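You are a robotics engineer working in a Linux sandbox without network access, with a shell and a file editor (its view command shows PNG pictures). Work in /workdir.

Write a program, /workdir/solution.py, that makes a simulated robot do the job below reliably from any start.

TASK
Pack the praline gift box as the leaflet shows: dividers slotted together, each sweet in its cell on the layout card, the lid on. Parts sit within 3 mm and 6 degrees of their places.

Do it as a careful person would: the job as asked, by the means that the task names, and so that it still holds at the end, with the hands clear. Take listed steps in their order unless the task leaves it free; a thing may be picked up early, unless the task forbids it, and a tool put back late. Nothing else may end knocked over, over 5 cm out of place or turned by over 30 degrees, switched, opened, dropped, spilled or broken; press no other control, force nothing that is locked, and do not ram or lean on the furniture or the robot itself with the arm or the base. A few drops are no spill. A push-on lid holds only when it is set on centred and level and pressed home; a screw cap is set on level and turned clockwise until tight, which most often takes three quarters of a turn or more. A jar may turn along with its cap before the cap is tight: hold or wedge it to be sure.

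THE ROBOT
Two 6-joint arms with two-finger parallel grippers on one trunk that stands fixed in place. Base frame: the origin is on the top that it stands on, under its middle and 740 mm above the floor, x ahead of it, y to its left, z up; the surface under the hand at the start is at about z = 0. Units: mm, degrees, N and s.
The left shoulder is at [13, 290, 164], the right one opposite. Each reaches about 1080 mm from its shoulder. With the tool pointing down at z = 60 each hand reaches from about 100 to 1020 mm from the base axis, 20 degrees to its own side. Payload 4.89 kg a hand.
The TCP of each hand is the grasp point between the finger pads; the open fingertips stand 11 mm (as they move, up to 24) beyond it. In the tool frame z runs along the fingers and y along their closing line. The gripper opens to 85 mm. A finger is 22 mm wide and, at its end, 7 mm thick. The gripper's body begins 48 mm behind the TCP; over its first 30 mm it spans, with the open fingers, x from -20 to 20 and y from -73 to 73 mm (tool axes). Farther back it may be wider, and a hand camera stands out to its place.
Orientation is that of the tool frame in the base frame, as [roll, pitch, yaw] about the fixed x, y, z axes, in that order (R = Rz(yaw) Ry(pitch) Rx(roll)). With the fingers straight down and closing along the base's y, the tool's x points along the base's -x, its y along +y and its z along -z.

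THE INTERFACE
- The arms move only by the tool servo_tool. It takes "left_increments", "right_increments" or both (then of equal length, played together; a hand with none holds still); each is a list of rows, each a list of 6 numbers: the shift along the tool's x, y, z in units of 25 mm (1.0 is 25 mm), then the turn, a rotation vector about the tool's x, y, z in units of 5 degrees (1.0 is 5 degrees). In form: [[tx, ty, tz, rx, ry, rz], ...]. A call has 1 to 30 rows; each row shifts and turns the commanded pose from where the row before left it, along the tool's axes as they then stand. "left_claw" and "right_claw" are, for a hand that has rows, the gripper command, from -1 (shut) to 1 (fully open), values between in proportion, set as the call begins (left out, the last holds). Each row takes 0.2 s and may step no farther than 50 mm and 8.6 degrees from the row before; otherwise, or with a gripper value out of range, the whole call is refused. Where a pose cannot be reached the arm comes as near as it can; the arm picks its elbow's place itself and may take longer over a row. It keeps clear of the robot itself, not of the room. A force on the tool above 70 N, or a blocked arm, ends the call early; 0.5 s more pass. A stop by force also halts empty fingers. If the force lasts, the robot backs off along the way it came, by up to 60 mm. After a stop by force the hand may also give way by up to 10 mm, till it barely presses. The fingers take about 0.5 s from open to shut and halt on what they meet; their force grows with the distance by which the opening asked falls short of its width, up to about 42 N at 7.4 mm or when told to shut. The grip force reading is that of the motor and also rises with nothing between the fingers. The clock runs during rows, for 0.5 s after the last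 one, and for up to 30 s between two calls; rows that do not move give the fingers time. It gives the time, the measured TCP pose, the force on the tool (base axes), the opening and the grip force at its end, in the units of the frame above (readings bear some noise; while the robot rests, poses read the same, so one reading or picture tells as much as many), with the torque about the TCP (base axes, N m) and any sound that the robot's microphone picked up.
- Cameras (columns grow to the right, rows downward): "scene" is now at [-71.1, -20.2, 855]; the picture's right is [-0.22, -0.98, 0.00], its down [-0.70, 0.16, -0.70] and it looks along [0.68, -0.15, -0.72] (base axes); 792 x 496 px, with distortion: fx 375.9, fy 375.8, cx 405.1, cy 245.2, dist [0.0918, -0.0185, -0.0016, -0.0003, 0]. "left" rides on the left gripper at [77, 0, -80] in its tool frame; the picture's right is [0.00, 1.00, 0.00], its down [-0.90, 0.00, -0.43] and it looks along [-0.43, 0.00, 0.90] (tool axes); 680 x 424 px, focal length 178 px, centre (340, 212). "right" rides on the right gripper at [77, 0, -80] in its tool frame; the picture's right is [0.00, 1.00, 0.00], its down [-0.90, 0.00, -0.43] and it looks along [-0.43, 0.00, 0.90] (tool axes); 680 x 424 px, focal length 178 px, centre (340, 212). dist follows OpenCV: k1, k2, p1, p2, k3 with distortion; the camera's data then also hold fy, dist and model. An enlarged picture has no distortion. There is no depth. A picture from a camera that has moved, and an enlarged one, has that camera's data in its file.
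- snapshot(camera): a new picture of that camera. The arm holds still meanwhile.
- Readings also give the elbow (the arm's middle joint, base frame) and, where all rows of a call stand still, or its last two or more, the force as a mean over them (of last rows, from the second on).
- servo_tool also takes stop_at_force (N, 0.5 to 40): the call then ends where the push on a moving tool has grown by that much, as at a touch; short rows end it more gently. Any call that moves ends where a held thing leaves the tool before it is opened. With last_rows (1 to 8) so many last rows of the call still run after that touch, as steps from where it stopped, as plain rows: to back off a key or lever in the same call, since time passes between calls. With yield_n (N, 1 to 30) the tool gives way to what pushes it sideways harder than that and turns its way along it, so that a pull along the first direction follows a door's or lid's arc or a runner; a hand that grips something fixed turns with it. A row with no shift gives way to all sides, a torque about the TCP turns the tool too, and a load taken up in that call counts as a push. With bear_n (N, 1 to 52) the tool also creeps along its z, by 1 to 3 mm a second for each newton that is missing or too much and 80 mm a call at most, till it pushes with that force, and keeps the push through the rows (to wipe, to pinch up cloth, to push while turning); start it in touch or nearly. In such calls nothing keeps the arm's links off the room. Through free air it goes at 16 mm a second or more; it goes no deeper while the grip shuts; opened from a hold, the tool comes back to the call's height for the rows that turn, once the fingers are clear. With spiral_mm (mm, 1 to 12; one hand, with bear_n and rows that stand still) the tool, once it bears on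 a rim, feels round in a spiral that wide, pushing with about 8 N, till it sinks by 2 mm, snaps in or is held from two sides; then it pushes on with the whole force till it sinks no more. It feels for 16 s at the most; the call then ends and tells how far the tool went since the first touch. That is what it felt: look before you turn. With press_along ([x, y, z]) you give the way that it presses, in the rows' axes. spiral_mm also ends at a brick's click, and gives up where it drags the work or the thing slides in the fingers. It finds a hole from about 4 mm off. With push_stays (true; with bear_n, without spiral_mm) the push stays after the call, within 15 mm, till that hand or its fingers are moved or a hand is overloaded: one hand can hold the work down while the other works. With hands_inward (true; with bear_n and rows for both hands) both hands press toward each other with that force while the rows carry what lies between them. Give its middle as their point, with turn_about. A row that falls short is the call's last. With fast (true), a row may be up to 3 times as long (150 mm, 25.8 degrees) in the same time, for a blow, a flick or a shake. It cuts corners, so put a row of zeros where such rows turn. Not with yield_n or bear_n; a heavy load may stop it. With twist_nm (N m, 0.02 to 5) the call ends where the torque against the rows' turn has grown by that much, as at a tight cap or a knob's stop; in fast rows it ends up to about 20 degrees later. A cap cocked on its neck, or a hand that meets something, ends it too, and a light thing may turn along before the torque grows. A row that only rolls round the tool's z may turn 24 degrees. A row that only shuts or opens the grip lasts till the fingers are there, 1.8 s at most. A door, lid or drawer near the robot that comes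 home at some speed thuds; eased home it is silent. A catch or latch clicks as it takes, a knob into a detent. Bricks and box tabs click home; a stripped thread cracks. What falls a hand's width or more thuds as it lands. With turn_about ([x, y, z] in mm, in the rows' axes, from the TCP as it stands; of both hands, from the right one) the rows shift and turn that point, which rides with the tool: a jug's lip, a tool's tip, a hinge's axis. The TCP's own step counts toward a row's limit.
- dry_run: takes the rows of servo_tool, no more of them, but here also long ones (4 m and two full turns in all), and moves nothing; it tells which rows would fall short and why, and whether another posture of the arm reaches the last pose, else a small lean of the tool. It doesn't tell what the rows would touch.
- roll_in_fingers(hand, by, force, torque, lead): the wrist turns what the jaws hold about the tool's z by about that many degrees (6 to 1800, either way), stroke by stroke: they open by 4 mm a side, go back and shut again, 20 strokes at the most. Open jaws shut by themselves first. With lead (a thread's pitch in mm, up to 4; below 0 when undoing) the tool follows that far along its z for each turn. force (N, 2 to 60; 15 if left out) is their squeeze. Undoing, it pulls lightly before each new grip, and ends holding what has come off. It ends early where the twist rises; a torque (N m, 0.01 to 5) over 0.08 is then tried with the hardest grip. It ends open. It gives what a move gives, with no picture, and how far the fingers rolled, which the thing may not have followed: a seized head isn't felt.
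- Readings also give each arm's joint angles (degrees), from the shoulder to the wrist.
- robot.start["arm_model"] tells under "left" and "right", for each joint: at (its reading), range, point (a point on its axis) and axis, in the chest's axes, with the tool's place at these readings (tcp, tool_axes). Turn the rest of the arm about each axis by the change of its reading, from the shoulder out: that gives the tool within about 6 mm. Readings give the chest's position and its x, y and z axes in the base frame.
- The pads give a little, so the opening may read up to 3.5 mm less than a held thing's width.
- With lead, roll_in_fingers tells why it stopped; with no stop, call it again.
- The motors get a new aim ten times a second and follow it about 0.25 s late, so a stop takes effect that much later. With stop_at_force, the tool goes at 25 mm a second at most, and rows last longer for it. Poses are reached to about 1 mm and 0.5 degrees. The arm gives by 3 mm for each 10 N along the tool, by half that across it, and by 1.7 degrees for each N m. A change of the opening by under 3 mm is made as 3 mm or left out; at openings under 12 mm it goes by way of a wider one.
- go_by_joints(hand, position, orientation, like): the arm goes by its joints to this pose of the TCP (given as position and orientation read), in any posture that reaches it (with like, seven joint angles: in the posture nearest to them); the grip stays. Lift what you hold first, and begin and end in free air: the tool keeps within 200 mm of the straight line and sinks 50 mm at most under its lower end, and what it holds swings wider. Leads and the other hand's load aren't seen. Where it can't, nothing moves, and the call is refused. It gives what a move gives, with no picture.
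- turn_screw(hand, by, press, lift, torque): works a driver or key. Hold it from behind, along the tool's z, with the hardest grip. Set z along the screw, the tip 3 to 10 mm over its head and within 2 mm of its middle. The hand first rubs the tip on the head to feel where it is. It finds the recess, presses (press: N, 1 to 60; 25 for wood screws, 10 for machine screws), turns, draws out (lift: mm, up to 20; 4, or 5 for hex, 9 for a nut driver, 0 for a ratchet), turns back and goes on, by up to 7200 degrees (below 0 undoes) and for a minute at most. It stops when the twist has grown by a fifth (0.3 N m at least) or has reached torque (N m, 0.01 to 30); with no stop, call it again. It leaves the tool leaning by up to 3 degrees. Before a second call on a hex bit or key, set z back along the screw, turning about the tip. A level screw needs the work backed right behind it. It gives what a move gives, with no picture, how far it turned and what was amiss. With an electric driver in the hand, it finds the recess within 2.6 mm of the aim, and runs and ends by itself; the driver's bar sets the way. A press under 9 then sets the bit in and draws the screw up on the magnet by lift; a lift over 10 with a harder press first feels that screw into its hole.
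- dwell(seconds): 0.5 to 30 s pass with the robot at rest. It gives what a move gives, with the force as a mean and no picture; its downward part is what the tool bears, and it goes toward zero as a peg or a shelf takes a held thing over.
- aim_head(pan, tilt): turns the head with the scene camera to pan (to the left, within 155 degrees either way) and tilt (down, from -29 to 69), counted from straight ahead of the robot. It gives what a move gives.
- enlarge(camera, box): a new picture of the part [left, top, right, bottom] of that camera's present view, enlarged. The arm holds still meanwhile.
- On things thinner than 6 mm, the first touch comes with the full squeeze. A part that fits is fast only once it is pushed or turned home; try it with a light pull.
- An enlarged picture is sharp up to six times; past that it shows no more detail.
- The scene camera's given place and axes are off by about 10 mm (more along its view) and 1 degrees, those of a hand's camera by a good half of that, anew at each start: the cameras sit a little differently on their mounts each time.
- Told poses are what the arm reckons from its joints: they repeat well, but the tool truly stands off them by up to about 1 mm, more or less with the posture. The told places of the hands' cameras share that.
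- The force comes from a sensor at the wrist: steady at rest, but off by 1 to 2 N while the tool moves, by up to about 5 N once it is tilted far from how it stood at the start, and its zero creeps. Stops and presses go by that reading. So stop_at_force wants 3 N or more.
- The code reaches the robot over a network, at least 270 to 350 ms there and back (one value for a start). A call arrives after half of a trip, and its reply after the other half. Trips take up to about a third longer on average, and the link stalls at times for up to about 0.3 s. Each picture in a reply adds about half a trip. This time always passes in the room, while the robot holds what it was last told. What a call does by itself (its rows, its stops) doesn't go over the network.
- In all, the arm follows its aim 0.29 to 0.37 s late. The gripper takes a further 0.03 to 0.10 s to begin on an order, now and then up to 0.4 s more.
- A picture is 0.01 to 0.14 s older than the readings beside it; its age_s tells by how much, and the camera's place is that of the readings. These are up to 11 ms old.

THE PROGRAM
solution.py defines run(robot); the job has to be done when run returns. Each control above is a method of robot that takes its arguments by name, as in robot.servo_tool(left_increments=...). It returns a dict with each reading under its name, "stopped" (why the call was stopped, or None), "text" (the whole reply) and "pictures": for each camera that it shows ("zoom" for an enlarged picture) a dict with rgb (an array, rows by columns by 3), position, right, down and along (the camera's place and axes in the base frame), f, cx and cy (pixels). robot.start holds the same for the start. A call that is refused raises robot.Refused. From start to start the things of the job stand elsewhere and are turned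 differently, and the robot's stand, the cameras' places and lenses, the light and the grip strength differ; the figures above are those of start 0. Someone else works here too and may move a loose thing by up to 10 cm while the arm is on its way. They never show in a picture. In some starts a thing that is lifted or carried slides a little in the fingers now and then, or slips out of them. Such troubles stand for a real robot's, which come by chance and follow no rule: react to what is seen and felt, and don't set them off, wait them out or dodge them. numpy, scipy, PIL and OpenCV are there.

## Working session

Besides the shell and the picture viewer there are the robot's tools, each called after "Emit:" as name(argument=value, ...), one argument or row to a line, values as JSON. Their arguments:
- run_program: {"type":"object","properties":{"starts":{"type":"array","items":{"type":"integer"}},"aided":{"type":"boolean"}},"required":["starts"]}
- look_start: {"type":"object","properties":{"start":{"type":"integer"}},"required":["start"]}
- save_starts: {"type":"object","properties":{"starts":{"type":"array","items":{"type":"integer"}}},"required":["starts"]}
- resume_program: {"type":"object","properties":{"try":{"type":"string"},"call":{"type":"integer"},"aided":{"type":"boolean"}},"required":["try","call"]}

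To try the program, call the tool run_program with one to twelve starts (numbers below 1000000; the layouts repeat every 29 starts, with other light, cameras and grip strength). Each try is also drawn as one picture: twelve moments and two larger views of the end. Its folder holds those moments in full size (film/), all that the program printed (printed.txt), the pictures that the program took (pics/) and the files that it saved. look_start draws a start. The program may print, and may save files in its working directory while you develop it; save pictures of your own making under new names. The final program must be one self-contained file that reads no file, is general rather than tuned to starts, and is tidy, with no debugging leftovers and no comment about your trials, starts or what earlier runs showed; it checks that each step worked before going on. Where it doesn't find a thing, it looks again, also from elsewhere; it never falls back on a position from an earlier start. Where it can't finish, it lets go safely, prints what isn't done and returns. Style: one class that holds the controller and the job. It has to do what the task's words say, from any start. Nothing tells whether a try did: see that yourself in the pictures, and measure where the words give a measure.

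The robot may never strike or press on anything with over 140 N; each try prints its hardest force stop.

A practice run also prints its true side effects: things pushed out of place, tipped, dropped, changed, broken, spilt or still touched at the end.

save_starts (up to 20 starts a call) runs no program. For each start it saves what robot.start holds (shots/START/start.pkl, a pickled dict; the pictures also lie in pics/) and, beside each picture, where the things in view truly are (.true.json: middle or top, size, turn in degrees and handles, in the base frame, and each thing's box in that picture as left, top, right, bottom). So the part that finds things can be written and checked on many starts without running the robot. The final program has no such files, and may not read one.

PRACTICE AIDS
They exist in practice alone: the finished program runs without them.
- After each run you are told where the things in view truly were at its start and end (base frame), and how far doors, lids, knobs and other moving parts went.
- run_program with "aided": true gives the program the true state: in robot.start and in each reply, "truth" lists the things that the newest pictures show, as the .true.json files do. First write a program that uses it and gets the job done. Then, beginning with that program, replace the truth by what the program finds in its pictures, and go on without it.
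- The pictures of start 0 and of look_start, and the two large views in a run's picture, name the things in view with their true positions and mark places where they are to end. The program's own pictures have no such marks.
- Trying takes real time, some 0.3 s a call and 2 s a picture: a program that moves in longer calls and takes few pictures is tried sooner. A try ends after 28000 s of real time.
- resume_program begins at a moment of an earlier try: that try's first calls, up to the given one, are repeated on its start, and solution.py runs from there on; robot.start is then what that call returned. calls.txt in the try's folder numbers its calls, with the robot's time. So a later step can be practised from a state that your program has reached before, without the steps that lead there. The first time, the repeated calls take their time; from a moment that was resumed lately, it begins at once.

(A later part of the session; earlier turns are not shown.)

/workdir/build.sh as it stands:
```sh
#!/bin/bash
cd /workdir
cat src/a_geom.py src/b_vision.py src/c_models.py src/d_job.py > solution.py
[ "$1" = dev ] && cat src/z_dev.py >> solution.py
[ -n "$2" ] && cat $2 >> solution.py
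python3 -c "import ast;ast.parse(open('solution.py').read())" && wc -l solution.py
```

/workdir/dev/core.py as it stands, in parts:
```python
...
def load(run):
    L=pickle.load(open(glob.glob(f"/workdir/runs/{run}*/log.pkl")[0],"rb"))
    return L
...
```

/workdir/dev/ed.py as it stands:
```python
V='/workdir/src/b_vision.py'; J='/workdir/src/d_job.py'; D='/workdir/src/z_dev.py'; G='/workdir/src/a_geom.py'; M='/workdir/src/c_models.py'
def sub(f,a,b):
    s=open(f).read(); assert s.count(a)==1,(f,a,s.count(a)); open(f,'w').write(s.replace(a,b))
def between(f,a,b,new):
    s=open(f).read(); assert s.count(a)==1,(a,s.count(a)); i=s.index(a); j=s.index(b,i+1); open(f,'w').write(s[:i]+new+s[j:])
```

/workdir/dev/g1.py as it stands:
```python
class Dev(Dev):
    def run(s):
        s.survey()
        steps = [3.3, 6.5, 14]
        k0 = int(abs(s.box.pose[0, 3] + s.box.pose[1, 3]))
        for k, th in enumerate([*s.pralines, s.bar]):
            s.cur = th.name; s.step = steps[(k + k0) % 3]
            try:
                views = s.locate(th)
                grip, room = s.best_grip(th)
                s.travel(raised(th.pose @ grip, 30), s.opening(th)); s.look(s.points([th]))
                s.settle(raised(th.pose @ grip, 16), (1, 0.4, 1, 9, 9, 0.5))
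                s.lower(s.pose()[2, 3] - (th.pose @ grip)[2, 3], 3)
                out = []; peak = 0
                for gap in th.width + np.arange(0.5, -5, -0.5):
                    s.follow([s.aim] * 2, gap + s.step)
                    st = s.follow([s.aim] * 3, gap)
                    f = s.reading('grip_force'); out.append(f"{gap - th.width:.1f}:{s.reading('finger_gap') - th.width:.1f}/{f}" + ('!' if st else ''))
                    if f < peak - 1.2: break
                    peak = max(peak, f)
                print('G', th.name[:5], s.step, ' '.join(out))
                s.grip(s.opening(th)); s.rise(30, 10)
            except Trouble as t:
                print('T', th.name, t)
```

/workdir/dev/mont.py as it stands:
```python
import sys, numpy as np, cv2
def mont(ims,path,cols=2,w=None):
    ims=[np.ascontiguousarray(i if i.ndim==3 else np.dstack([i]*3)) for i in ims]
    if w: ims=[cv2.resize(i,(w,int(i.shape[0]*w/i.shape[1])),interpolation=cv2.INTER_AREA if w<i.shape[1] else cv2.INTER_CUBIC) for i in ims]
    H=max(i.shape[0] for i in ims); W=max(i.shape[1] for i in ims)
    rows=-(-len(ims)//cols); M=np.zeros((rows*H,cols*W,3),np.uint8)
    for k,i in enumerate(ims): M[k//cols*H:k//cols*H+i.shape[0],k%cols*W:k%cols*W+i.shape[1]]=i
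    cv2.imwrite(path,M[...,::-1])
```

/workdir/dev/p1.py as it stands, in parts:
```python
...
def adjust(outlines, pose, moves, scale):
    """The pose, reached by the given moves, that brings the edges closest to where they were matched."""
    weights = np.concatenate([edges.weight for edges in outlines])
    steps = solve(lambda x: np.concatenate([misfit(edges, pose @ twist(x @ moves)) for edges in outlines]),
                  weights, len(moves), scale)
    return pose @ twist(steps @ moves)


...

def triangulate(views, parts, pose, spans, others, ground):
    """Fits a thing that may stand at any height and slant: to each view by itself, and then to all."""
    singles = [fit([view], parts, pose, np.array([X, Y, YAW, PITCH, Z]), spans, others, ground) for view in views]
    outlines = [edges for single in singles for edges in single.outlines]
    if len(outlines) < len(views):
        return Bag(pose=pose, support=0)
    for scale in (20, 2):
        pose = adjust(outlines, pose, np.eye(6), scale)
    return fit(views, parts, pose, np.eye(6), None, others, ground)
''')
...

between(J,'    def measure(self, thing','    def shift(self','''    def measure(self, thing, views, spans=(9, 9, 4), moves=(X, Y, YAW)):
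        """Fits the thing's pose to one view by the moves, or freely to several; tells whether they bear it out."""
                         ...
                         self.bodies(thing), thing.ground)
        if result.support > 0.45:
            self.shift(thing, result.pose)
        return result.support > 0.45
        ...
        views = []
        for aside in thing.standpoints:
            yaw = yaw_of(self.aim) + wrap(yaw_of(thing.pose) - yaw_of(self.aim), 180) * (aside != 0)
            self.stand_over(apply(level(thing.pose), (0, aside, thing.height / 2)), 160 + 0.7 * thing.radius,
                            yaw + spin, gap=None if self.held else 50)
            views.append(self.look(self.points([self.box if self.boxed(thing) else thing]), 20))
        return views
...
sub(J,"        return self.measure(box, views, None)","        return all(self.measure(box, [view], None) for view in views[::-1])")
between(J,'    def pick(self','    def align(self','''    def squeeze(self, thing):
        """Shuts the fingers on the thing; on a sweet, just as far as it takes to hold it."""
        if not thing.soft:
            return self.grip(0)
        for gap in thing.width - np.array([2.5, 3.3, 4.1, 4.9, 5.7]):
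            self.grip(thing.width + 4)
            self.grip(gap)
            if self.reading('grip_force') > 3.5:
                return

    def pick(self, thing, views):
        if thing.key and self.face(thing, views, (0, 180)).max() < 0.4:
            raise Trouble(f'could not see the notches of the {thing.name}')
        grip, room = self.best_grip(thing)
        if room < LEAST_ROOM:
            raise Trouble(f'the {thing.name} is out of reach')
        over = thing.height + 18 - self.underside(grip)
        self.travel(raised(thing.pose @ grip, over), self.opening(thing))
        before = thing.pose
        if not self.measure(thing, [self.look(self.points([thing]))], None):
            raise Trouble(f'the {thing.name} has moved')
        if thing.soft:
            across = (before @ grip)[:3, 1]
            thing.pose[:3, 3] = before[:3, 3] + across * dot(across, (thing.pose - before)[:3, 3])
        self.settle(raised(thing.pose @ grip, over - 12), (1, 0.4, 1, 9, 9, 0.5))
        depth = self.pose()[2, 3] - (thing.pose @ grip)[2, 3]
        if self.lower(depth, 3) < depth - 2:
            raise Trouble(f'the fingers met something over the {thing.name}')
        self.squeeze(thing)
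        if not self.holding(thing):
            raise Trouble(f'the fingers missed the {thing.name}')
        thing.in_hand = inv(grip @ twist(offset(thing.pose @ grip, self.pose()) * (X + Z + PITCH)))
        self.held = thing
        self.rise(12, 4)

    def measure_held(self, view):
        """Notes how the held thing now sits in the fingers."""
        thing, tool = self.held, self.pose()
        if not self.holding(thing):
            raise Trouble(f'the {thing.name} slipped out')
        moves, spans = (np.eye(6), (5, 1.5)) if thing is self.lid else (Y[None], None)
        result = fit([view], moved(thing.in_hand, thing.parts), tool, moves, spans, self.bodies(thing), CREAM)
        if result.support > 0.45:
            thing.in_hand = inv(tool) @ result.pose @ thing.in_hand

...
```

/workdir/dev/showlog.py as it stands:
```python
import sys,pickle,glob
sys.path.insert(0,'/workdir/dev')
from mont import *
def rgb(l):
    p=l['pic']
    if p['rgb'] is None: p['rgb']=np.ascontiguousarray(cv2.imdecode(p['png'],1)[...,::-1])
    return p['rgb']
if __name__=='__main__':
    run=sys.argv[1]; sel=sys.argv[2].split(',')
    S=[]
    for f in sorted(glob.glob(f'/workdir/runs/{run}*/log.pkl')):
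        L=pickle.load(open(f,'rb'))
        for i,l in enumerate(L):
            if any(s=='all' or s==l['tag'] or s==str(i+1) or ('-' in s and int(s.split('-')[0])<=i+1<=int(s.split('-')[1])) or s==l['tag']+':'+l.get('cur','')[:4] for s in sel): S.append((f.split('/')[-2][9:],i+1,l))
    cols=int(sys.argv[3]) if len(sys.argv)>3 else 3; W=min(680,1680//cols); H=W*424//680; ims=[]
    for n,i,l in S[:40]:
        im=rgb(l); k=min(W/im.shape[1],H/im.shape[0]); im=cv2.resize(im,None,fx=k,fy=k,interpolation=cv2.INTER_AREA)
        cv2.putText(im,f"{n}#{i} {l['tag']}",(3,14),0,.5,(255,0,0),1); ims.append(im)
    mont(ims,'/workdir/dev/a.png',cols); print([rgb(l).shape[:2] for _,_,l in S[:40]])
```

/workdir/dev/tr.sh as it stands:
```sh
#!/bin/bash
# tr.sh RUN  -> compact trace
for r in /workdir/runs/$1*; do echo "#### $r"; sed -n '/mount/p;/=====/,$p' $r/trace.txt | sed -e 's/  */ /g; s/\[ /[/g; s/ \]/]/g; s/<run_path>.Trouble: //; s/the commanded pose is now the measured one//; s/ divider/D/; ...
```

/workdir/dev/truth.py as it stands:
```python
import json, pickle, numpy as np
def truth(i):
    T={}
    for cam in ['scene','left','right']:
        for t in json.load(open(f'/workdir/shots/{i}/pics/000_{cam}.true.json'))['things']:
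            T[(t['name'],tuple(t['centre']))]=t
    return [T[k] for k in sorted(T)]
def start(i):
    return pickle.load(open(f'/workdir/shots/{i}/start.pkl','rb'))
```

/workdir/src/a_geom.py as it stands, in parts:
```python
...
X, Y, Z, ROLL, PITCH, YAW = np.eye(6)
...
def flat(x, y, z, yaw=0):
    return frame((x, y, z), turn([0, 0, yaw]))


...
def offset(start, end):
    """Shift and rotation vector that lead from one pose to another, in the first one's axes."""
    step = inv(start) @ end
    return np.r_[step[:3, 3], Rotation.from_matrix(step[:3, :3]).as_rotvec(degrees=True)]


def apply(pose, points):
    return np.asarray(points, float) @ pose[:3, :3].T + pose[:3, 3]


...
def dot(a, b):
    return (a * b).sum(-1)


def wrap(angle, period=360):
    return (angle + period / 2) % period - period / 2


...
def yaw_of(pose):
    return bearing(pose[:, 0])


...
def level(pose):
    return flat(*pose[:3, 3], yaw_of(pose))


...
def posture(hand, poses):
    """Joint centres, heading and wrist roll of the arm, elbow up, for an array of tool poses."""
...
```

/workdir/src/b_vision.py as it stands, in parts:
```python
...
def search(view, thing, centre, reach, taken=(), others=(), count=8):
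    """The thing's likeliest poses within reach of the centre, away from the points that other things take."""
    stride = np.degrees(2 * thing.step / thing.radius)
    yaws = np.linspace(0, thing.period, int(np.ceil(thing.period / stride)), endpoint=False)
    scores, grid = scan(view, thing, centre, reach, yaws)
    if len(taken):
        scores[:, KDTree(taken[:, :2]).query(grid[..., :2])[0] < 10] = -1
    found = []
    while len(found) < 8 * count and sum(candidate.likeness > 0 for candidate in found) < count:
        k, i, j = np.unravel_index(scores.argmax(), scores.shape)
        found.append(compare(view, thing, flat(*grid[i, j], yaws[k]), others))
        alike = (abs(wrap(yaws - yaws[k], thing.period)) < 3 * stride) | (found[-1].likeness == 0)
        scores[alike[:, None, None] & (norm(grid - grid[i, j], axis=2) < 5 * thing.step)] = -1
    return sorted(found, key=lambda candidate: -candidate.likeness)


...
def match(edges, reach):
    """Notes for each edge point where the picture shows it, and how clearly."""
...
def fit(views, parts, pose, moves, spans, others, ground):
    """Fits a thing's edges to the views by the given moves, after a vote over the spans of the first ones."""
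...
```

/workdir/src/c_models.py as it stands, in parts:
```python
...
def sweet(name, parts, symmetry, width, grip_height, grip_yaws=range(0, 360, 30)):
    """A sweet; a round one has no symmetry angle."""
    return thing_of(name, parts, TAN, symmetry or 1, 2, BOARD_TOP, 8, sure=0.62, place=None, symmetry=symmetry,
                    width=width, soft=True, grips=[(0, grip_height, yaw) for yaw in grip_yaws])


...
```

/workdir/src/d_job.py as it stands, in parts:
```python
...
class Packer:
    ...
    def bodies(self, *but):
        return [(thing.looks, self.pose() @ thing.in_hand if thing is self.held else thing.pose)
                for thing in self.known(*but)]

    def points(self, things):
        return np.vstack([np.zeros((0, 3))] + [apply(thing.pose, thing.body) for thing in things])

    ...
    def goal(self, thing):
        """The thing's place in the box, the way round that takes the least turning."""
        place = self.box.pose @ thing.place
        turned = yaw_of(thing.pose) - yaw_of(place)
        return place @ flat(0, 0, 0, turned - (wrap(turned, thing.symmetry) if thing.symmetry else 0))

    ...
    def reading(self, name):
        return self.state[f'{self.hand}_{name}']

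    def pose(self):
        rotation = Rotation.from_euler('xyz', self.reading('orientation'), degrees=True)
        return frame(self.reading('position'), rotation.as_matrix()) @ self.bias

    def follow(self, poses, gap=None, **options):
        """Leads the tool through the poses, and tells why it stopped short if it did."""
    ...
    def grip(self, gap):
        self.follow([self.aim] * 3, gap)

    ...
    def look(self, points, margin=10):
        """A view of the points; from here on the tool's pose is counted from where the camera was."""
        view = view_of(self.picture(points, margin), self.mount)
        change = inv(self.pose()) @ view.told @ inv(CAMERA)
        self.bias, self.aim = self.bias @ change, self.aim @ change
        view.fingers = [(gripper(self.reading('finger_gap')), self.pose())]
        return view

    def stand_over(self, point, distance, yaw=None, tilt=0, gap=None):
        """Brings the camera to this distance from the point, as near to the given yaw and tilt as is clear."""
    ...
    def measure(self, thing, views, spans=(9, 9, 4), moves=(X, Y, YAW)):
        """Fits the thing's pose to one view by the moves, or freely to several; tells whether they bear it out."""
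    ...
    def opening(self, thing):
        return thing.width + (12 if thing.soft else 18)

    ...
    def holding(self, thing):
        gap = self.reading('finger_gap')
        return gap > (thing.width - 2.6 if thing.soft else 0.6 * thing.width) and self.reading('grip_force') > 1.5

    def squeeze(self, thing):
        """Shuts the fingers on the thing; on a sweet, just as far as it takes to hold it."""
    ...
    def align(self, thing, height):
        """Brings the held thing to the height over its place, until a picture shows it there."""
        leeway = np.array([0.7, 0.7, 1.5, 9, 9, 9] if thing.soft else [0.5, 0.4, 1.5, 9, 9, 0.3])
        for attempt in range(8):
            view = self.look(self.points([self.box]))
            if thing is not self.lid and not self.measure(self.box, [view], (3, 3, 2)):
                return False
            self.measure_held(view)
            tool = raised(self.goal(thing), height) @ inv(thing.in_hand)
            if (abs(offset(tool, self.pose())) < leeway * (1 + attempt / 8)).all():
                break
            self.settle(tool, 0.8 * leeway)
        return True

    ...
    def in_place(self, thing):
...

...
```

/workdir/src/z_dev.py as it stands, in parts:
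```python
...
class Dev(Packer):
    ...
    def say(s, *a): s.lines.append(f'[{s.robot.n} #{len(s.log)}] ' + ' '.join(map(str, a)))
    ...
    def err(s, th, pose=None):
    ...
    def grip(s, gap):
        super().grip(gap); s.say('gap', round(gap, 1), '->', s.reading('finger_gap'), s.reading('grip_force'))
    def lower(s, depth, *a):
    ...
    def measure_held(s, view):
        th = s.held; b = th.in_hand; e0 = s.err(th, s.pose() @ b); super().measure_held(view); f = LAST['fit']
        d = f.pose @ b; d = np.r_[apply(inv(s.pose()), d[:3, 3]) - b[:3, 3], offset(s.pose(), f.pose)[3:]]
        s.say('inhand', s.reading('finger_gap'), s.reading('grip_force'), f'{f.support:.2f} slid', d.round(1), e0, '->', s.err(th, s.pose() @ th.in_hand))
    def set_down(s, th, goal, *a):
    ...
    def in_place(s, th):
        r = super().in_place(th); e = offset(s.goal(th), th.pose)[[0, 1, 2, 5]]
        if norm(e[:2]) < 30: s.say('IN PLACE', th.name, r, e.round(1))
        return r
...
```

View /workdir/dev/a.png

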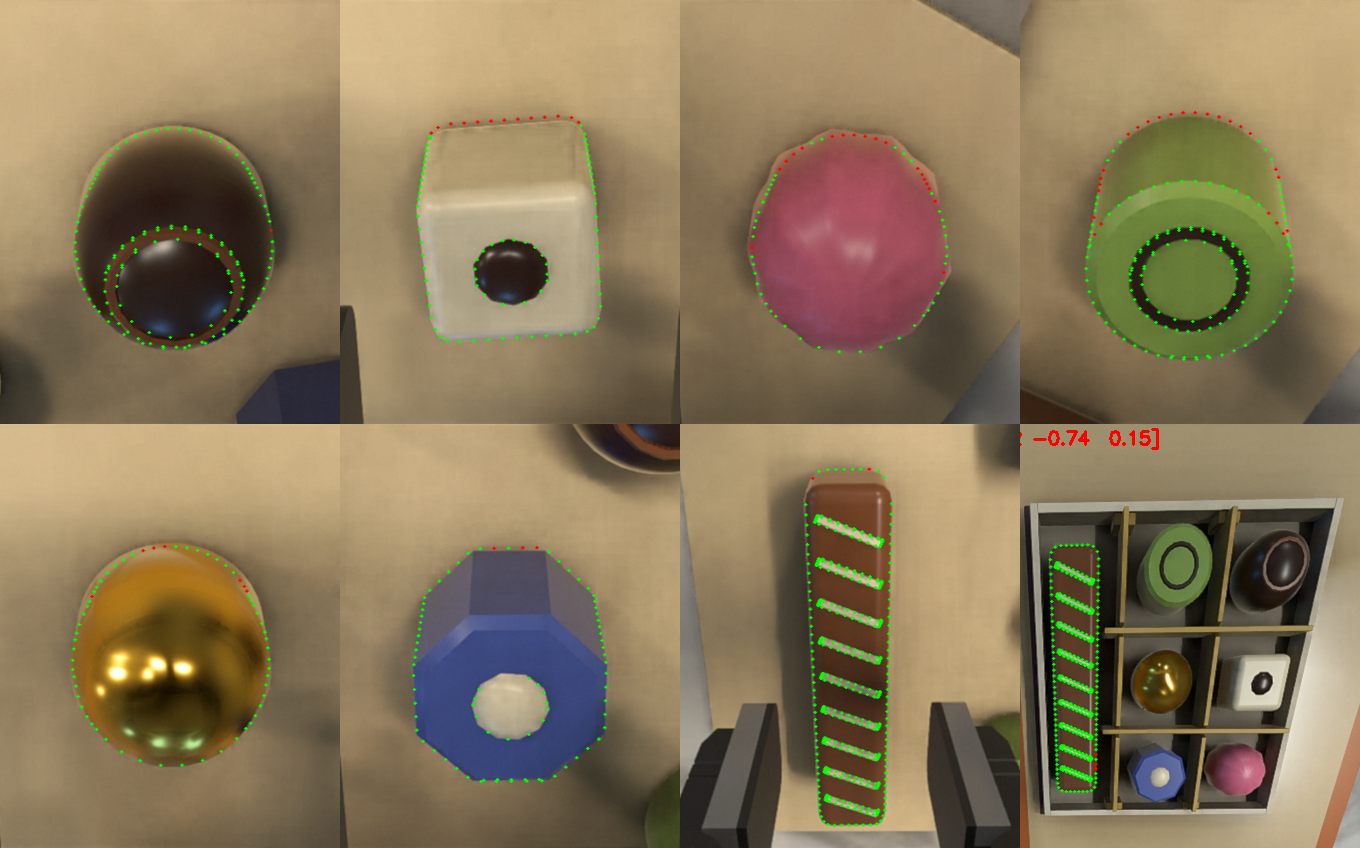

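```bash
cd /workdir/dev
cat > p3.py <<'E'
from ed import *
sub(V,"def triangulate(views, parts, pose, spans, others, ground):","def triangulate(views, parts, pose, moves, spans, others, ground):")
sub(V,"np.array([X, Y, YAW, PITCH, Z]), spans, others, ground) for view","moves[:5], spans, others, ground) for view")
sub(V,"pose = adjust(outlines, pose, np.eye(6), scale)","pose = adjust(outlines, pose, moves, scale)")
sub(V,"return fit(views, parts, pose, np.eye(6), None, others, ground)","return fit(views, parts, pose, moves, None, others, ground)")
between(J,'    def measure(self, thing','        if result.support > 0.45:\n            self.shift','''    def measure(self, thing, views, spans=(9, 9, 4)):
        """Fits the thing's pose to the views, and tells whether they bear it out.

        One view tells its place; two tell its height as well, and the slant of all but a sweet.
        """
        moves = [X, Y] + [YAW] * (thing.period > 1)
        spans = spans and spans[:len(moves)]
        if len(views) > 1:
            moves += [Z] if thing.soft else [PITCH, Z, ROLL]
        method = triangulate if len(views) > 1 else fit
        result = method(views, thing.parts, thing.pose, np.array(moves), spans, self.bodies(thing), thing.ground)
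''')
sub(M,"width=width, soft=True, grips","width=width, soft=True, standpoints=(-45, 45),\n                    grips")
sub(J,"""        for aside in thing.standpoints:
            yaw = yaw_of(self.aim) + wrap(yaw_of(thing.pose) - yaw_of(self.aim), 180) * (aside != 0)
            self.stand_over(apply(level(thing.pose), (0, aside, thing.height / 2)), 160 + 0.7 * thing.radius,
                            yaw + spin, gap=None if self.held else 50)
""","""        yaw = yaw_of(self.aim) + wrap(yaw_of(thing.pose) - yaw_of(self.aim), max(thing.period, 1))
        for aside in thing.standpoints:
            self.stand_over(apply(flat(*thing.pose[:3, 3], yaw), (0, aside, thing.height / 2)),
                            160 + 0.7 * thing.radius, yaw + spin, gap=None if self.held else 50)
""")
sub(J,"max(thing.period, 1))","thing.period)")
between(J,'    def squeeze(self','    def pick(self','''    def squeeze(self, thing):
        """Shuts the fingers on the thing. A sweet is spoilt unless they only just touch it, so they feel their way."""
        if not thing.soft:
            return self.grip(0)
        for gap in thing.width - np.arange(0.4, 3, 0.4):
            self.grip(thing.width + 3.5)
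            self.grip(gap)
            if self.reading('grip_force') > 1:
                return

''')
sub(J,"""        return gap > (thing.width - 2.6 if thing.soft else 0.6 * thing.width) and self.reading('grip_force') > 1.5""",
"""        return gap > 0.6 * thing.width and self.reading('grip_force') > (0.35 if thing.soft else 5)""")
sub(J,"""        before = thing.pose
""","")
sub(J,"""        if thing.soft:
            across = (before @ grip)[:3, 1]
            thing.pose[:3, 3] = before[:3, 3] + across * dot(across, (thing.pose - before)[:3, 3])
""","")
sub(J,"""        moves, spans = (np.eye(6), (5, 1.5)) if thing is self.lid else (Y[None], None)
""","""        moves, spans = (np.eye(6), (5, 1.5)) if thing is self.lid else (Y[None], None)
""")
sub(J,"""        for attempt in range(8):
            view = self.look(self.points([self.box]))""","""        for attempt in range(8):
            view = self.look(self.points([self.box]))""")
sub(D,"""        s.say('inhand', s.reading('finger_gap'), s.reading('grip_force'), f'{f.support:.2f} slid', d.round(1), e0, '->', s.err(th, s.pose() @ th.in_hand))""",
"""        s.say('inhand', s.reading('finger_gap'), s.reading('grip_force'), f'{f.support:.2f} slid', d.round(1), s.err(th, s.pose() @ th.in_hand))""")
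sub(D,"""        super().grip(gap); s.say('gap', round(gap, 1), '->', s.reading('finger_gap'), s.reading('grip_force'))""",
"""        g0 = s.reading('finger_gap'); super().grip(gap)
        if gap < g0 and (gap < 1 or s.reading('grip_force') > 0.25): s.say('gap', round(gap, 1), '->', s.reading('finger_gap'), s.reading('grip_force'))""")
sub(D,"""        r = super().in_place(th); e = offset(s.goal(th), th.pose)[[0, 1, 2, 5]]""","""        r = super().in_place(th); e = offset(s.goal(th), th.pose)[[0, 1, 2, 5]]; s.say('t', round(s.state['clock']))""")
sub(D,"s.say('t', round(s.state['clock']))","pass")
E
python3 p3.py && cd .. && ./build.sh dev && cat > dev/sum.py <<'E'
import sys,glob,re
for d in sorted(glob.glob(f'/workdir/runs/{sys.argv[1]}*'),key=lambda d:int(d.split('start')[1])):
    try: T=open(d+'/trace.txt').read().split('\n')
    except Exception: print(d,'no trace'); continue
    o=[]
    for t in T:
        m=re.match(r'\[(\d+) #(\d+)\] (.*)',t)
        if not m: continue
        n,k,b=m.groups(); b=re.sub(r' +',' ',b).replace('[ ','[').replace(' ]',']').replace(' divider','D').replace(' praline','').replace('<run_path>.Trouble: ','').replace('; the commanded pose is now the measured one','')
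        if b.startswith('====='): o.append('\n  '+b[6:11]+':')
        elif b.startswith('gap') and not b.startswith('gap 0'): o.append(b.split()[-1]+'N')
        elif b.startswith('IN PLACE'): o.append(('ok' if 'True' in b else f'NOT#{k}')+b[b.index('['):])
        elif b.startswith('STOP'): o.append(f'STOP@{n}#{k}('+('left' if 'left the tool' in b else b[5:60])+')')
        elif b.startswith('LET GO') and 'left the tool' not in b: o.append(f'LETGO@{n}#{k}({b[7:50]})')
        elif b.startswith('lower'):
            w=b.split()
            if float(w[3])<float(w[1])-5: o.append(f'jam@{n}({w[1]}>{w[3]})')
        elif b.startswith('NOTE'): o.append(f'{b[5:]}@{n}#{k}')
    s=' '.join(o)
    print(d.split('/')[-1],s if len(sys.argv)>2 else '\n'.join(l for l in s.split('\n') if re.search('STOP|LETGO|NOT|jam|@',l)))
E
```

```text
1295 solution.py
```

Emit:
run_program(
  starts=[0,1,2,3,4,5],
  aided=true,
)

```text
start 0: the program ran to its end; ended at 1250 s after 577 calls; force stops 0; side effects: none; picture: runs/029_start0/film.png
truly, at the start (base frame, mm): gift box middle [755.0, -205.0, 11.0], turned 90.0 degrees; long divider middle [728.0, -415.0, 15.0], turned 90.0 degrees; short divider middle [816.0, -415.0, 15.0], turned 90.0 degrees; long divider middle [684.0, -415.0, 15.0], turned 90.0 degrees; short divider middle [772.0, -415.0, 15.0], turned 90.0 degrees; dark praline middle [691.0, 30.0, 16.0], turned 83.0 degrees; white praline middle [753.0, -21.0, 15.0], turned 103.0 degrees; raspberry praline middle [682.0, 82.0, 16.0], turned 94.0 degrees; pistachio praline middle [754.0, 78.0, 15.0], turned 86.0 degrees; foiled praline middle [697.0, -20.0, 16.0], turned 94.0 degrees; blueberry praline middle [737.0, 30.0, 15.0], turned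 93.0 degrees; marzipan bar middle [806.0, 41.0, 15.0], turned 91.0 degrees; ribboned lid middle [762.0, -580.0, 26.0], turned 97.0 degrees; layout card middle [556.0, -572.0, 89.0], turned 67.0 degrees; praline leaflet middle [513.0, -65.0, 133.0], turned 89.0 degrees
truly, at the end (base frame, mm): gift box middle [755.0, -206.0, 11.0], turned 90.0 degrees; long divider middle [780.0, -206.0, 16.0], turned 90.0 degrees; short divider middle [742.0, -185.0, 16.0], turned 180.0 degrees; long divider middle [738.0, -206.0, 16.0], turned 90.0 degrees; short divider middle [742.0, -227.0, 16.0], turned -180.0 degrees; dark praline middle [716.0, -248.0, 19.0], turned 85.0 degrees; white praline middle [716.0, -206.0, 18.0], turned 90.0 degrees; raspberry praline middle [717.0, -165.0, 19.0], turned 93.0 degrees; pistachio praline middle [758.0, -248.0, 18.0], turned 86.0 degrees; foiled praline middle [759.0, -207.0, 19.0], turned 93.0 degrees; blueberry praline middle [759.0, -164.0, 18.0], turned 88.0 degrees; marzipan bar middle [798.0, -205.0, 18.0], turned 90.0 degrees; ribboned lid middle [755.0, -206.0, 32.0], turned 90.0 degrees; layout card middle [556.0, -572.0, 89.0], turned 67.0 degrees; praline leaflet middle [513.0, -65.0, 133.0], turned 89.0 degrees
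Trying again: could not find the box.
Trying again: could not find the lid.
Trying again: could not find the lid.
Trying again: could not find the lid.
Gave up: the lid would not go into its place. Not packed: lid.
calls 577 pics 254 cpu 267 wall 1335

start 1: the program ran to its end; ended at 1026 s after 467 calls; force stops 0; side effects: pb blueberry broken; picture: runs/029_start1/film.png
truly, at the start (base frame, mm): gift box middle [761.0, -202.0, 11.0], turned 85.0 degrees; long divider middle [728.0, -415.0, 15.0], turned 90.0 degrees; short divider middle [816.0, -415.0, 15.0], turned 90.0 degrees; long divider middle [684.0, -415.0, 15.0], turned 90.0 degrees; short divider middle [772.0, -415.0, 15.0], turned 90.0 degrees; dark praline middle [686.0, 36.0, 16.0], turned 90.0 degrees; white praline middle [748.0, -18.0, 15.0], turned 90.0 degrees; raspberry praline middle [682.0, 98.0, 16.0], turned 89.0 degrees; pistachio praline middle [733.0, 92.0, 15.0], turned 105.0 degrees; foiled praline middle [681.0, -33.0, 16.0], turned 72.0 degrees; blueberry praline middle [735.0, 37.0, 15.0], turned 93.0 degrees; marzipan bar middle [796.0, 15.0, 15.0], turned 98.0 degrees; ribboned lid middle [790.0, -634.0, 26.0], turned 85.0 degrees; layout card middle [482.0, -425.0, 89.0], turned 70.0 degrees; praline leaflet middle [530.0, -67.0, 133.0], turned 91.0 degrees
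truly, at the end (base frame, mm): gift box middle [761.0, -202.0, 11.0], turned 84.0 degrees; long divider middle [785.0, -204.0, 16.0], turned 84.0 degrees; short divider middle [750.0, -179.0, 16.0], turned 174.0 degrees; long divider middle [743.0, -200.0, 16.0], turned 84.0 degrees; short divider middle [746.0, -221.0, 16.0], turned 174.0 degrees; dark praline middle [718.0, -239.0, 19.0], turned 93.0 degrees; white praline middle [722.0, -198.0, 18.0], turned 84.0 degrees; raspberry praline middle [727.0, -156.0, 19.0], turned 91.0 degrees; pistachio praline middle [760.0, -244.0, 18.0], turned 106.0 degrees; foiled praline middle [764.0, -202.0, 19.0], turned 75.0 degrees; blueberry praline middle [735.0, 37.0, 15.0], turned 93.0 degrees; marzipan bar middle [796.0, 15.0, 15.0], turned 98.0 degrees; ribboned lid middle [790.0, -634.0, 26.0], turned 85.0 degrees; praline leaflet middle [530.0, -67.0, 133.0], turned 91.0 degrees
Trying again: stopped in row 3 (right hand): the held thing left the tool; the commanded pose is now the measured one.
Trying again: the dark praline has moved.
Trying again: the fingers missed the blueberry praline.
Trying again: could not measure the blueberry praline.
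Trying again: could not measure the blueberry praline.
Trying again: could not measure the blueberry praline.
Trying again: could not measure the blueberry praline.
Gave up: the blueberry praline would not go into its place. Not packed: blueberry praline, marzipan bar, lid.
calls 467 pics 179 cpu 199 wall 1055

start 2: the program ran to its end; ended at 817 s after 354 calls; force stops 0; side effects: none; picture: runs/029_start2/film.png
truly, at the start (base frame, mm): gift box middle [765.0, -201.0, 11.0], turned 91.0 degrees; long divider middle [728.0, -415.0, 15.0], turned 90.0 degrees; short divider middle [816.0, -415.0, 15.0], turned 90.0 degrees; long divider middle [684.0, -415.0, 15.0], turned 90.0 degrees; short divider middle [772.0, -415.0, 15.0], turned 90.0 degrees; dark praline middle [690.0, 24.0, 16.0], turned 88.0 degrees; white praline middle [734.0, -18.0, 15.0], turned 97.0 degrees; raspberry praline middle [761.0, 76.0, 16.0], turned 97.0 degrees; pistachio praline middle [809.0, 103.0, 15.0], turned 90.0 degrees; foiled praline middle [692.0, -29.0, 16.0], turned 90.0 degrees; blueberry praline middle [759.0, 27.0, 15.0], turned 84.0 degrees; marzipan bar middle [809.0, 23.0, 15.0], turned 93.0 degrees; ribboned lid middle [743.0, -599.0, 26.0], turned 81.0 degrees; praline leaflet middle [490.0, -60.0, 133.0], turned 93.0 degrees; layout card middle [559.0, -468.0, 89.0], turned 103.0 degrees
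truly, at the end (base frame, mm): gift box middle [766.0, -201.0, 11.0], turned 90.0 degrees; long divider middle [790.0, -201.0, 16.0], turned 90.0 degrees; short divider middle [752.0, -180.0, 16.0], turned -180.0 degrees; long divider middle [748.0, -201.0, 16.0], turned 90.0 degrees; short divider middle [752.0, -222.0, 16.0], turned -180.0 degrees; dark praline middle [727.0, -243.0, 19.0], turned 90.0 degrees; white praline middle [734.0, -18.0, 15.0], turned 97.0 degrees; raspberry praline middle [761.0, 76.0, 16.0], turned 97.0 degrees; pistachio praline middle [809.0, 103.0, 15.0], turned 90.0 degrees; foiled praline middle [692.0, -29.0, 16.0], turned 90.0 degrees; blueberry praline middle [759.0, 27.0, 15.0], turned 84.0 degrees; marzipan bar middle [809.0, 23.0, 15.0], turned 93.0 degrees; ribboned lid middle [743.0, -599.0, 26.0], turned 81.0 degrees; praline leaflet middle [490.0, -60.0, 133.0], turned 93.0 degrees
Trying again: the fingers missed the white praline.
Trying again: could not measure the white praline.
Trying again: could not measure the white praline.
Trying again: the white praline has moved.
Trying again: could not measure the white praline.
Gave up: the white praline would not go into its place. Not packed: white praline, raspberry praline, pistachio praline, foiled praline, blueberry praline, marzipan bar, lid.
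calls 354 pics 143 cpu 174 wall 877

start 3: the program ran to its end; ended at 1195 s after 574 calls; force stops 0; side effects: none; picture: runs/029_start3/film.png
truly, at the start (base frame, mm): gift box middle [363.0, 52.0, 11.0], turned -88.0 degrees; long divider middle [372.0, 265.0, 15.0], turned -90.0 degrees; short divider middle [284.0, 265.0, 15.0], turned -90.0 degrees; long divider middle [416.0, 265.0, 15.0], turned -90.0 degrees; short divider middle [328.0, 265.0, 15.0], turned -90.0 degrees; dark praline middle [415.0, -176.0, 16.0], turned -90.0 degrees; white praline middle [363.0, -139.0, 15.0], turned -88.0 degrees; raspberry praline middle [413.0, -230.0, 16.0], turned -99.0 degrees; pistachio praline middle [360.0, -242.0, 15.0], turned -65.0 degrees; foiled praline middle [410.0, -110.0, 16.0], turned -89.0 degrees; blueberry praline middle [365.0, -186.0, 15.0], turned -100.0 degrees; marzipan bar middle [300.0, -167.0, 15.0], turned -93.0 degrees; ribboned lid middle [299.0, 455.0, 26.0], turned -115.0 degrees; praline leaflet middle [605.0, -25.0, 133.0], turned -95.0 degrees; layout card middle [520.0, 438.0, 89.0], turned -98.0 degrees
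truly, at the end (base frame, mm): gift box middle [364.0, 52.0, 11.0], turned -88.0 degrees; long divider middle [340.0, 51.0, 16.0], turned -88.0 degrees; short divider middle [378.0, 31.0, 16.0], turned 2.0 degrees; long divider middle [382.0, 53.0, 16.0], turned -88.0 degrees; short divider middle [377.0, 74.0, 16.0], turned 2.0 degrees; dark praline middle [402.0, 95.0, 19.0], turned -92.0 degrees; white praline middle [402.0, 53.0, 18.0], turned -88.0 degrees; raspberry praline middle [404.0, 11.0, 19.0], turned -100.0 degrees; pistachio praline middle [359.0, 94.0, 18.0], turned -66.0 degrees; foiled praline middle [362.0, 53.0, 19.0], turned -89.0 degrees; blueberry praline middle [363.0, 10.0, 18.0], turned -86.0 degrees; marzipan bar middle [321.0, 50.0, 18.0], turned -88.0 degrees; ribboned lid middle [364.0, 52.0, 32.0], turned -88.0 degrees
Trying again: could not measure the box.
Trying again: could not find the lid.
Trying again: could not find the lid.
Trying again: could not find the lid.
Gave up: the lid would not go into its place. Not packed: lid.
calls 574 pics 273 cpu 287 wall 1307

start 4: the program ran to its end; ended at 687 s after 349 calls; force stops 0; side effects: none; picture: runs/029_start4/film.png
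truly, at the start (base frame, mm): gift box middle [748.0, -204.0, 11.0], turned 100.0 degrees; long divider middle [728.0, -415.0, 15.0], turned 90.0 degrees; short divider middle [816.0, -415.0, 15.0], turned 90.0 degrees; long divider middle [684.0, -415.0, 15.0], turned 90.0 degrees; short divider middle [772.0, -415.0, 15.0], turned 90.0 degrees; dark praline middle [692.0, 21.0, 16.0], turned 74.0 degrees; white praline middle [728.0, -25.0, 15.0], turned 96.0 degrees; raspberry praline middle [685.0, 87.0, 16.0], turned 90.0 degrees; pistachio praline middle [733.0, 89.0, 15.0], turned 100.0 degrees; foiled praline middle [682.0, -24.0, 16.0], turned 91.0 degrees; blueberry praline middle [741.0, 40.0, 15.0], turned 89.0 degrees; marzipan bar middle [816.0, 18.0, 15.0], turned 83.0 degrees; ribboned lid middle [758.0, -618.0, 26.0], turned 71.0 degrees; praline leaflet middle [514.0, -52.0, 133.0], turned 89.0 degrees; layout card middle [471.0, -503.0, 89.0], turned 80.0 degrees
truly, at the end (base frame, mm): gift box middle [748.0, -204.0, 11.0], turned 100.0 degrees; long divider middle [772.0, -200.0, 16.0], turned 100.0 degrees; short divider middle [732.0, -186.0, 16.0], turned -170.0 degrees; long divider middle [731.0, -207.0, 16.0], turned 100.0 degrees; short divider middle [739.0, -227.0, 16.0], turned -170.0 degrees; dark praline middle [717.0, -252.0, 19.0], turned 75.0 degrees; white praline middle [710.0, -211.0, 18.0], turned 101.0 degrees; raspberry praline middle [702.0, -170.0, 19.0], turned 91.0 degrees; pistachio praline middle [759.0, -245.0, 18.0], turned 100.0 degrees; foiled praline middle [752.0, -205.0, 19.0], turned 93.0 degrees; blueberry praline middle [744.0, -163.0, 18.0], turned 99.0 degrees; marzipan bar middle [791.0, -196.0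, 18.0], turned 101.0 degrees; ribboned lid middle [749.0, -204.0, 32.0], turned 100.0 degrees; praline leaflet middle [514.0, -52.0, 133.0], turned 89.0 degrees; layout card middle [471.0, -503.0, 89.0], turned 80.0 degrees
The box is packed and its lid is on.
calls 349 pics 124 cpu 132 wall 746

start 5: the program ran to its end; ended at 665 s after 332 calls; force stops 0; side effects: none; picture: runs/029_start5/film.png
truly, at the start (base frame, mm): gift box middle [357.0, 86.0, 11.0], turned -84.0 degrees; long divider middle [372.0, 315.0, 15.0], turned -90.0 degrees; short divider middle [284.0, 315.0, 15.0], turned -90.0 degrees; long divider middle [416.0, 315.0, 15.0], turned -90.0 degrees; short divider middle [328.0, 315.0, 15.0], turned -90.0 degrees; dark praline middle [418.0, -130.0, 16.0], turned -99.0 degrees; white praline middle [354.0, -82.0, 15.0], turned -76.0 degrees; raspberry praline middle [417.0, -191.0, 16.0], turned -94.0 degrees; pistachio praline middle [325.0, -188.0, 15.0], turned -87.0 degrees; foiled praline middle [419.0, -81.0, 16.0], turned -98.0 degrees; blueberry praline middle [322.0, -128.0, 15.0], turned -92.0 degrees; marzipan bar middle [277.0, -149.0, 15.0], turned -90.0 degrees; ribboned lid middle [282.0, 506.0, 26.0], turned -76.0 degrees; praline leaflet middle [615.0, 17.0, 133.0], turned -90.0 degrees; layout card middle [605.0, 427.0, 89.0], turned -106.0 degrees
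truly, at the end (base frame, mm): gift box middle [358.0, 86.0, 11.0], turned -84.0 degrees; long divider middle [334.0, 83.0, 16.0], turned -84.0 degrees; short divider middle [374.0, 66.0, 16.0], turned 6.0 degrees; long divider middle [376.0, 87.0, 16.0], turned -84.0 degrees; short divider middle [369.0, 108.0, 16.0], turned 6.0 degrees; dark praline middle [392.0, 132.0, 19.0], turned -99.0 degrees; white praline middle [397.0, 90.0, 18.0], turned -84.0 degrees; raspberry praline middle [402.0, 48.0, 19.0], turned -94.0 degrees; pistachio praline middle [351.0, 128.0, 18.0], turned -88.0 degrees; foiled praline middle [356.0, 86.0, 19.0], turned -97.0 degrees; blueberry praline middle [360.0, 44.0, 18.0], turned -83.0 degrees; marzipan bar middle [277.0, -149.0, 15.0], turned -90.0 degrees; ribboned lid middle [282.0, 506.0, 26.0], turned -76.0 degrees; praline leaflet middle [615.0, 17.0, 133.0], turned -90.0 degrees
Trying again: the arm fell short.
Trying again: the arm fell short.
Trying again: the arm fell short.
Trying again: the arm fell short.
Trying again: the arm fell short.
Gave up: the marzipan bar would not go into its place. Not packed: marzipan bar, lid.
calls 332 pics 125 cpu 146 wall 755
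```

```bash
cd /workdir
python3 dev/sum.py 029 1 | tr '\n' ' ' | sed 's/029_/\n029_/g' | cut -c1-1100; echo; dev/tr.sh 029_start0 150 | sed -n '/===== lid/,$p' | head -24;  dev/tr.sh 029_start5 150 | tail -9
```

```text
029_start0    longD: ok[-0.4 -0.5 0.2 0.]    longD: ok[-0.7 -0. -0.2 0.]    short: ok[0.1 -0.2 0.2 0.1]    short: jam@153(26.3>16.3) jam@157(25.9>16.0) jam@164(26.2>16.2) ok[-0.1 0. 0.2 -0.1]    dark: 1.6N ok[-0.1 -0.2 -0.1 -0.]    white: 0.8N 1.0N 2.0N ok[-0. -0.5 1. 0.3]    raspb: 0.3N 1.6N ok[0.7 -1. 1. -0.]    pista: 1.3N ok[0.2 -0. 0.7 -0.]    foile: 0.7N 0.4N 1.7N ok[-0.2 -0.5 1.6 0.]    blueb: 1.0N 0.8N 3.1N ok[0.5 -0.6 1.2 0.5]    marzi: 2.1N ok[0.5 0.7 0.3 -0.2]    lid: NOT#128[2.5 1. 0.1 0.1] LETGO@438#167(could not find the box) LETGO@485#198(could not find the lid) LETGO@530#226(could not find the lid) LETGO@575#254(could not find the lid) 
029_start1    longD: ok[-0.4 -0.2 0.2 0.]    longD: ok[-0.3 -0.1 0.2 0.1]    short: jam@123(24.9>9.0) ok[-0.2 -0.3 0.4 -0.2]    short: STOP@143#66(left) ok[0.2 -0.6 0.3 -0.3]    dark: LETGO@170#75(the dark has moved) 0.8N 0.4N 1.8N ok[-0.2 0.3 -0.6 0.]    white: 1.6N ok[0.1 0.3 0.5 -0.3]    raspb: 0.8N 0.7N 1.3N ok[0.3 0.1 1.5 0.]    pista: 1.1N ok[0.1 0. -0.1 -0.]    foile: 0.7N 1.5N ok[0. -0.4 -0.5 0.]    blueb: 0.3N 0.8N STOP@323#115(left) LETGO@329#115(the fingers missed the blueberry) LETGO@363#131(could not measure the blueberry) LETGO@397#147(could not measure the blueberry) LETGO@431#163(could not measure the blueberry) LETGO@465#179(could not measure the blueberry) 
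029_start2    longD: ok[0.2 -0.6 0.4 -0.]    longD: ok[-0.3 -0.4 0.9 -0.1]    short: jam@146(26.5>17.0) jam@156(26.1>16.7) ok[0.1 -0.1 0.3 -0.3]    short: ok[-0.1 -0.1 0.3 -0.2]    dark: 0.7N 1.7N ok[-0.1 0.2 -0.4 -0.]    white: 0.9N 0.6N 1.0N STOP@238#92(left) 0.5N LETGO@244#92(the fingers missed the white) LETGO@278#108(could not measure the white) LETGO@310#124(could not measure the white) LETGO@318#127(the white has moved) LETGO@352#143(could not measure the white) 
029_start3    longD: ok[-0.4 0.1 -0.1 0.2]    longD: ok[-0.3 -0.1 0.1 0.]    short: ok[0.1 0. -0.3 -0.1]    short: ok[-0.3 -0.2 0.1 -0.1]    dark: 1.8N ok[0.2 -0.1 -1.1 -0.]    white: 0.9N 1.6N ok[-0.5 -0.2 0.6 0.1]    raspb: 1.8N ok[-0.2 -0.1 1.3 -0.]    pista: 1.2N ok[-0.1 -0. -0.4 0.]    foile: 1.1N ok[0.6 1. -1.1 0.]    blueb: 0.7N 1.1N ok[0.3 -0.7 1.1 0.7]    marzi: 1.3N ok[-0.7 -0.6 0.3 -0.1]    lid: NOT#143[-3.1 -0.4 0.4 -0.1] LETGO@443#186(could not measure the box) LETGO@486#215(could not find the lid) LETGO@530#245(could not find the lid) LETGO@572#273(could not find the lid) 
029_start4    longD: ok[0.4 -0.3 0.2 0.]    longD: ok[-0.1 -0.7 0.4 0.1]    short: ok[0.1 -0.7 -0. 0.]    short: ok[0.1 0.1 0.9 0.1]    dark: 0.9N 0.8N 2.3N ok[-0.8 0.5 -1.3 0.]    white: 2.0N ok[0. -0.2 1.2 -0.4]    raspb: 1.0N 1.2N ok[-1.2 -0.5 0.4 0.]    pista: 1.7N ok[0.4 0.3 0.5 0.]    foile: 0.4N 0.5N 1.8N ok[0.1 -1.1 -1.2 0.]    blueb: 1.3N ok[-0.6 0.6 1.3 -0.7]    marzi: 1.7N ok[0.4 0.3 0.5 0.3]    lid: ok[0. -0. -0. -0.] 
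029_start5    longD: ok[-0.3 0.2 -0. -0.]    longD: ok[-0. 0.2 0.4 0.]    short: jam@132(25.8>16.9) ok[-0.1 -0.1 0.3 0.2]    short: ok[0.1 -0.5 -0.1 0.]    dark: 1.3N ok[-0.1 0.1 -0.4 0.]    white: 1.3N ok[-0.1 0.1 0.1 0.]    raspb: 0.3N 2.0N ok[1. 0.2 0.6 0.]    pista: 1.2N ok[-0.2 0.4 -0.1 0.]    foile: 0.6N 0.5N 1.7N ok[0. 0.8 -1.5 0.]    blueb: 1.0N 1.4N ok[0.3 0.5 0.3 1.1]    marzi: LETGO@310#121(the arm fell short) LETGO@315#122(the arm fell short) LETGO@320#123(the arm fell short) LETGO@325#124(the arm fell short) LETGO@330#125(the arm fell short) 

[353 #121] ===== lid
[357 #123] recog lid 0.90 err [0.9 -0.6 -1.1 -0.6]
[357 #123] m lid 2 True 0.81 moved [-0. 0.4 0.2 0.4] err [0.8 -0.2 -0.9 -0.1] slant 0.1
[359 #124] m box 1 True 0.93 moved [-0. -0.4 0. -0.] err [0.5 0. -1.1 -0.2] 
[359 #124] grip lid [0. 0. 62.] lean 0 room 72
[361 #125] m lid 1 True 0.69 moved [-0. 0.3 -0. -0.] err [0.8 0.1 -0.9 -0.2] 
[364 #125] lower 18.9 -> 19.2 [0.1, 0.1, 0.6]
[365 #125] gap 0 -> 19.9 42.6
[368 #126] inhand 19.9 42.1 0.73 slid [-0.6 -0.1 -0.2 0.3 -0.9 -0.1] err [-0.8 0.3 -0.3 0.]
[368 #126] set_down off [-1.3 0.3 28.9 0.1 1.1 0.2]
[370 #126] lower 31.9 -> 28.7 [-1.1, -0.5, 6.7]
[376 #128] m box 1 True 0.97 moved [-3. -0.5 0. 0.2] err [-2.5 -0.4 -1.1 0.] 
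[376 #128] m lid 2 True 0.79 moved [-0.5 0.5 0.1 0.2] err [-0. 0.5 -1.1 0.1] slant 0.2
[376 #128] IN PLACE lid False [2.5 1. 0.1 0.1]
[378 #129] m box 1 False 0.00 moved [-0. -0. 0. -0.] err [-2.5 -0.4 -1.1 0.] 
[381 #130] spot box 0.46 err [5.5 105. -1.1 46.7]; 0.45 err [6.5 120.1 -1.1 -79.]
[382 #131] recog box 0.49 err [5. 103.5 -1.1 45.]
[383 #132] recog box 0.48 err [4.9 102.5 -1.1 45.]
[384 #133] recog box 0.45 err [3.6 105.1 -1.1 46.3]
[386 #134] spot box 0.41 err [94.8 111.4 -1.1 46.7]; 0.39 err [3.4 120.2 -1.1 -79.]
[387 #135] recog box 0.39 err [96.7 115.2 -1.1 45.]
[388 #136] recog box 0.37 err [4.5 125.4 -1.1 31.4]
[389 #137] recog box 0.40 err [5. 105.9 -1.1 41.6]
[391 #138] spot box 0.46 err [141.9 88.9 -1.1 27.6]; 0.43 err [106.5 110.7 -1.1 -14.4]
[307 #120] m box 1 True 0.96 moved [0.1 0.3 0. 0.] err [0.6 0.2 0. -0.1] 
[307 #120] m blueberry 2 True 0.79 moved [0.6 0.4 0.3 1.1] err [0.1 -0.2 0.3 -0.1] slant 0.0
[307 #120] IN PLACE blueberry True [0.3 0.5 0.3 1.1]
[307 #120] ===== marzipan bar
[310 #121] LET GO the arm fell short
[315 #122] LET GO the arm fell short
[320 #123] LET GO the arm fell short
[325 #124] LET GO the arm fell short
[330 #125] LET GO the arm fell short
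```

```bash
cd /workdir && python3 - <<'E'
s=open('dev/g1.py').read()
a=s.index("                out = []"); b=s.index("                s.grip(s.opening(th))")
s=s[:a]+'''                out = []; hard = (3.2, 3.7, 4.2)[(k + k0) % 3]
                for n, over in ((4, 0.5), (4, 0.8), (9, hard), (2, 0.8)):
                    out.append(f'| {over}:')
                    for _ in range(n):
                        s.follow([s.aim] * 2, th.width + 12)
                        st = s.follow([s.aim] * 3, th.width - over)
                        out.append(f"{s.reading('grip_force')}" + (f"!{s.reading('finger_gap') - th.width:.1f}" if st else ''))
                print('G', th.name[:5], ' '.join(out))
'''+s[b:]
open('dev/g2.py','w').write(s)
E
./build.sh dev dev/g2.py; python3 - <<'E'
import pickle,sys
sys.path.insert(0,'/workdir/dev')
from core import *
L=load('029_start5')
for l in L[-7:]: 
    p=l['pose']; a=posture('left',p[None]); print(l['tag'],p[:3,3],yaw_of(p).round(),'heading',a.heading,'roll',a.roll,'slack',a.slack,'elbow',a.elbow)
E
```

```text
1321 solution.py
inspect [443.8   27.34 107.99] 141.0 heading [-31.57] roll [7.79] slack [317.1] elbow [[155.2  361.49 574.05]]
inspect [385.89 -42.61 108.4 ] 141.0 heading [-41.17] roll [-2.06] slack [322.85] elbow [[153.94 337.85 570.27]]
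inspect [ 320.44 -222.47  127.33] 92.0 heading [-56.77] roll [31.38] slack [194.53] elbow [[180.9  235.43 527.24]]
inspect [ 319.87 -223.07  126.42] 91.0 heading [-56.77] roll [31.84] slack [194.32] elbow [[181.27 234.87 526.83]]
inspect [ 320.01 -222.88  127.28] 92.0 heading [-56.88] roll [31.16] slack [192.04] elbow [[181.45 233.87 526.26]]
inspect [ 320.06 -223.16  127.44] 92.0 heading [-56.79] roll [31.64] slack [192.47] elbow [[181.53 234.32 526.46]]
inspect [ 320.45 -222.71  127.13] 92.0 heading [-56.81] roll [31.63] slack [193.19] elbow [[181.33 234.55 526.64]]
```

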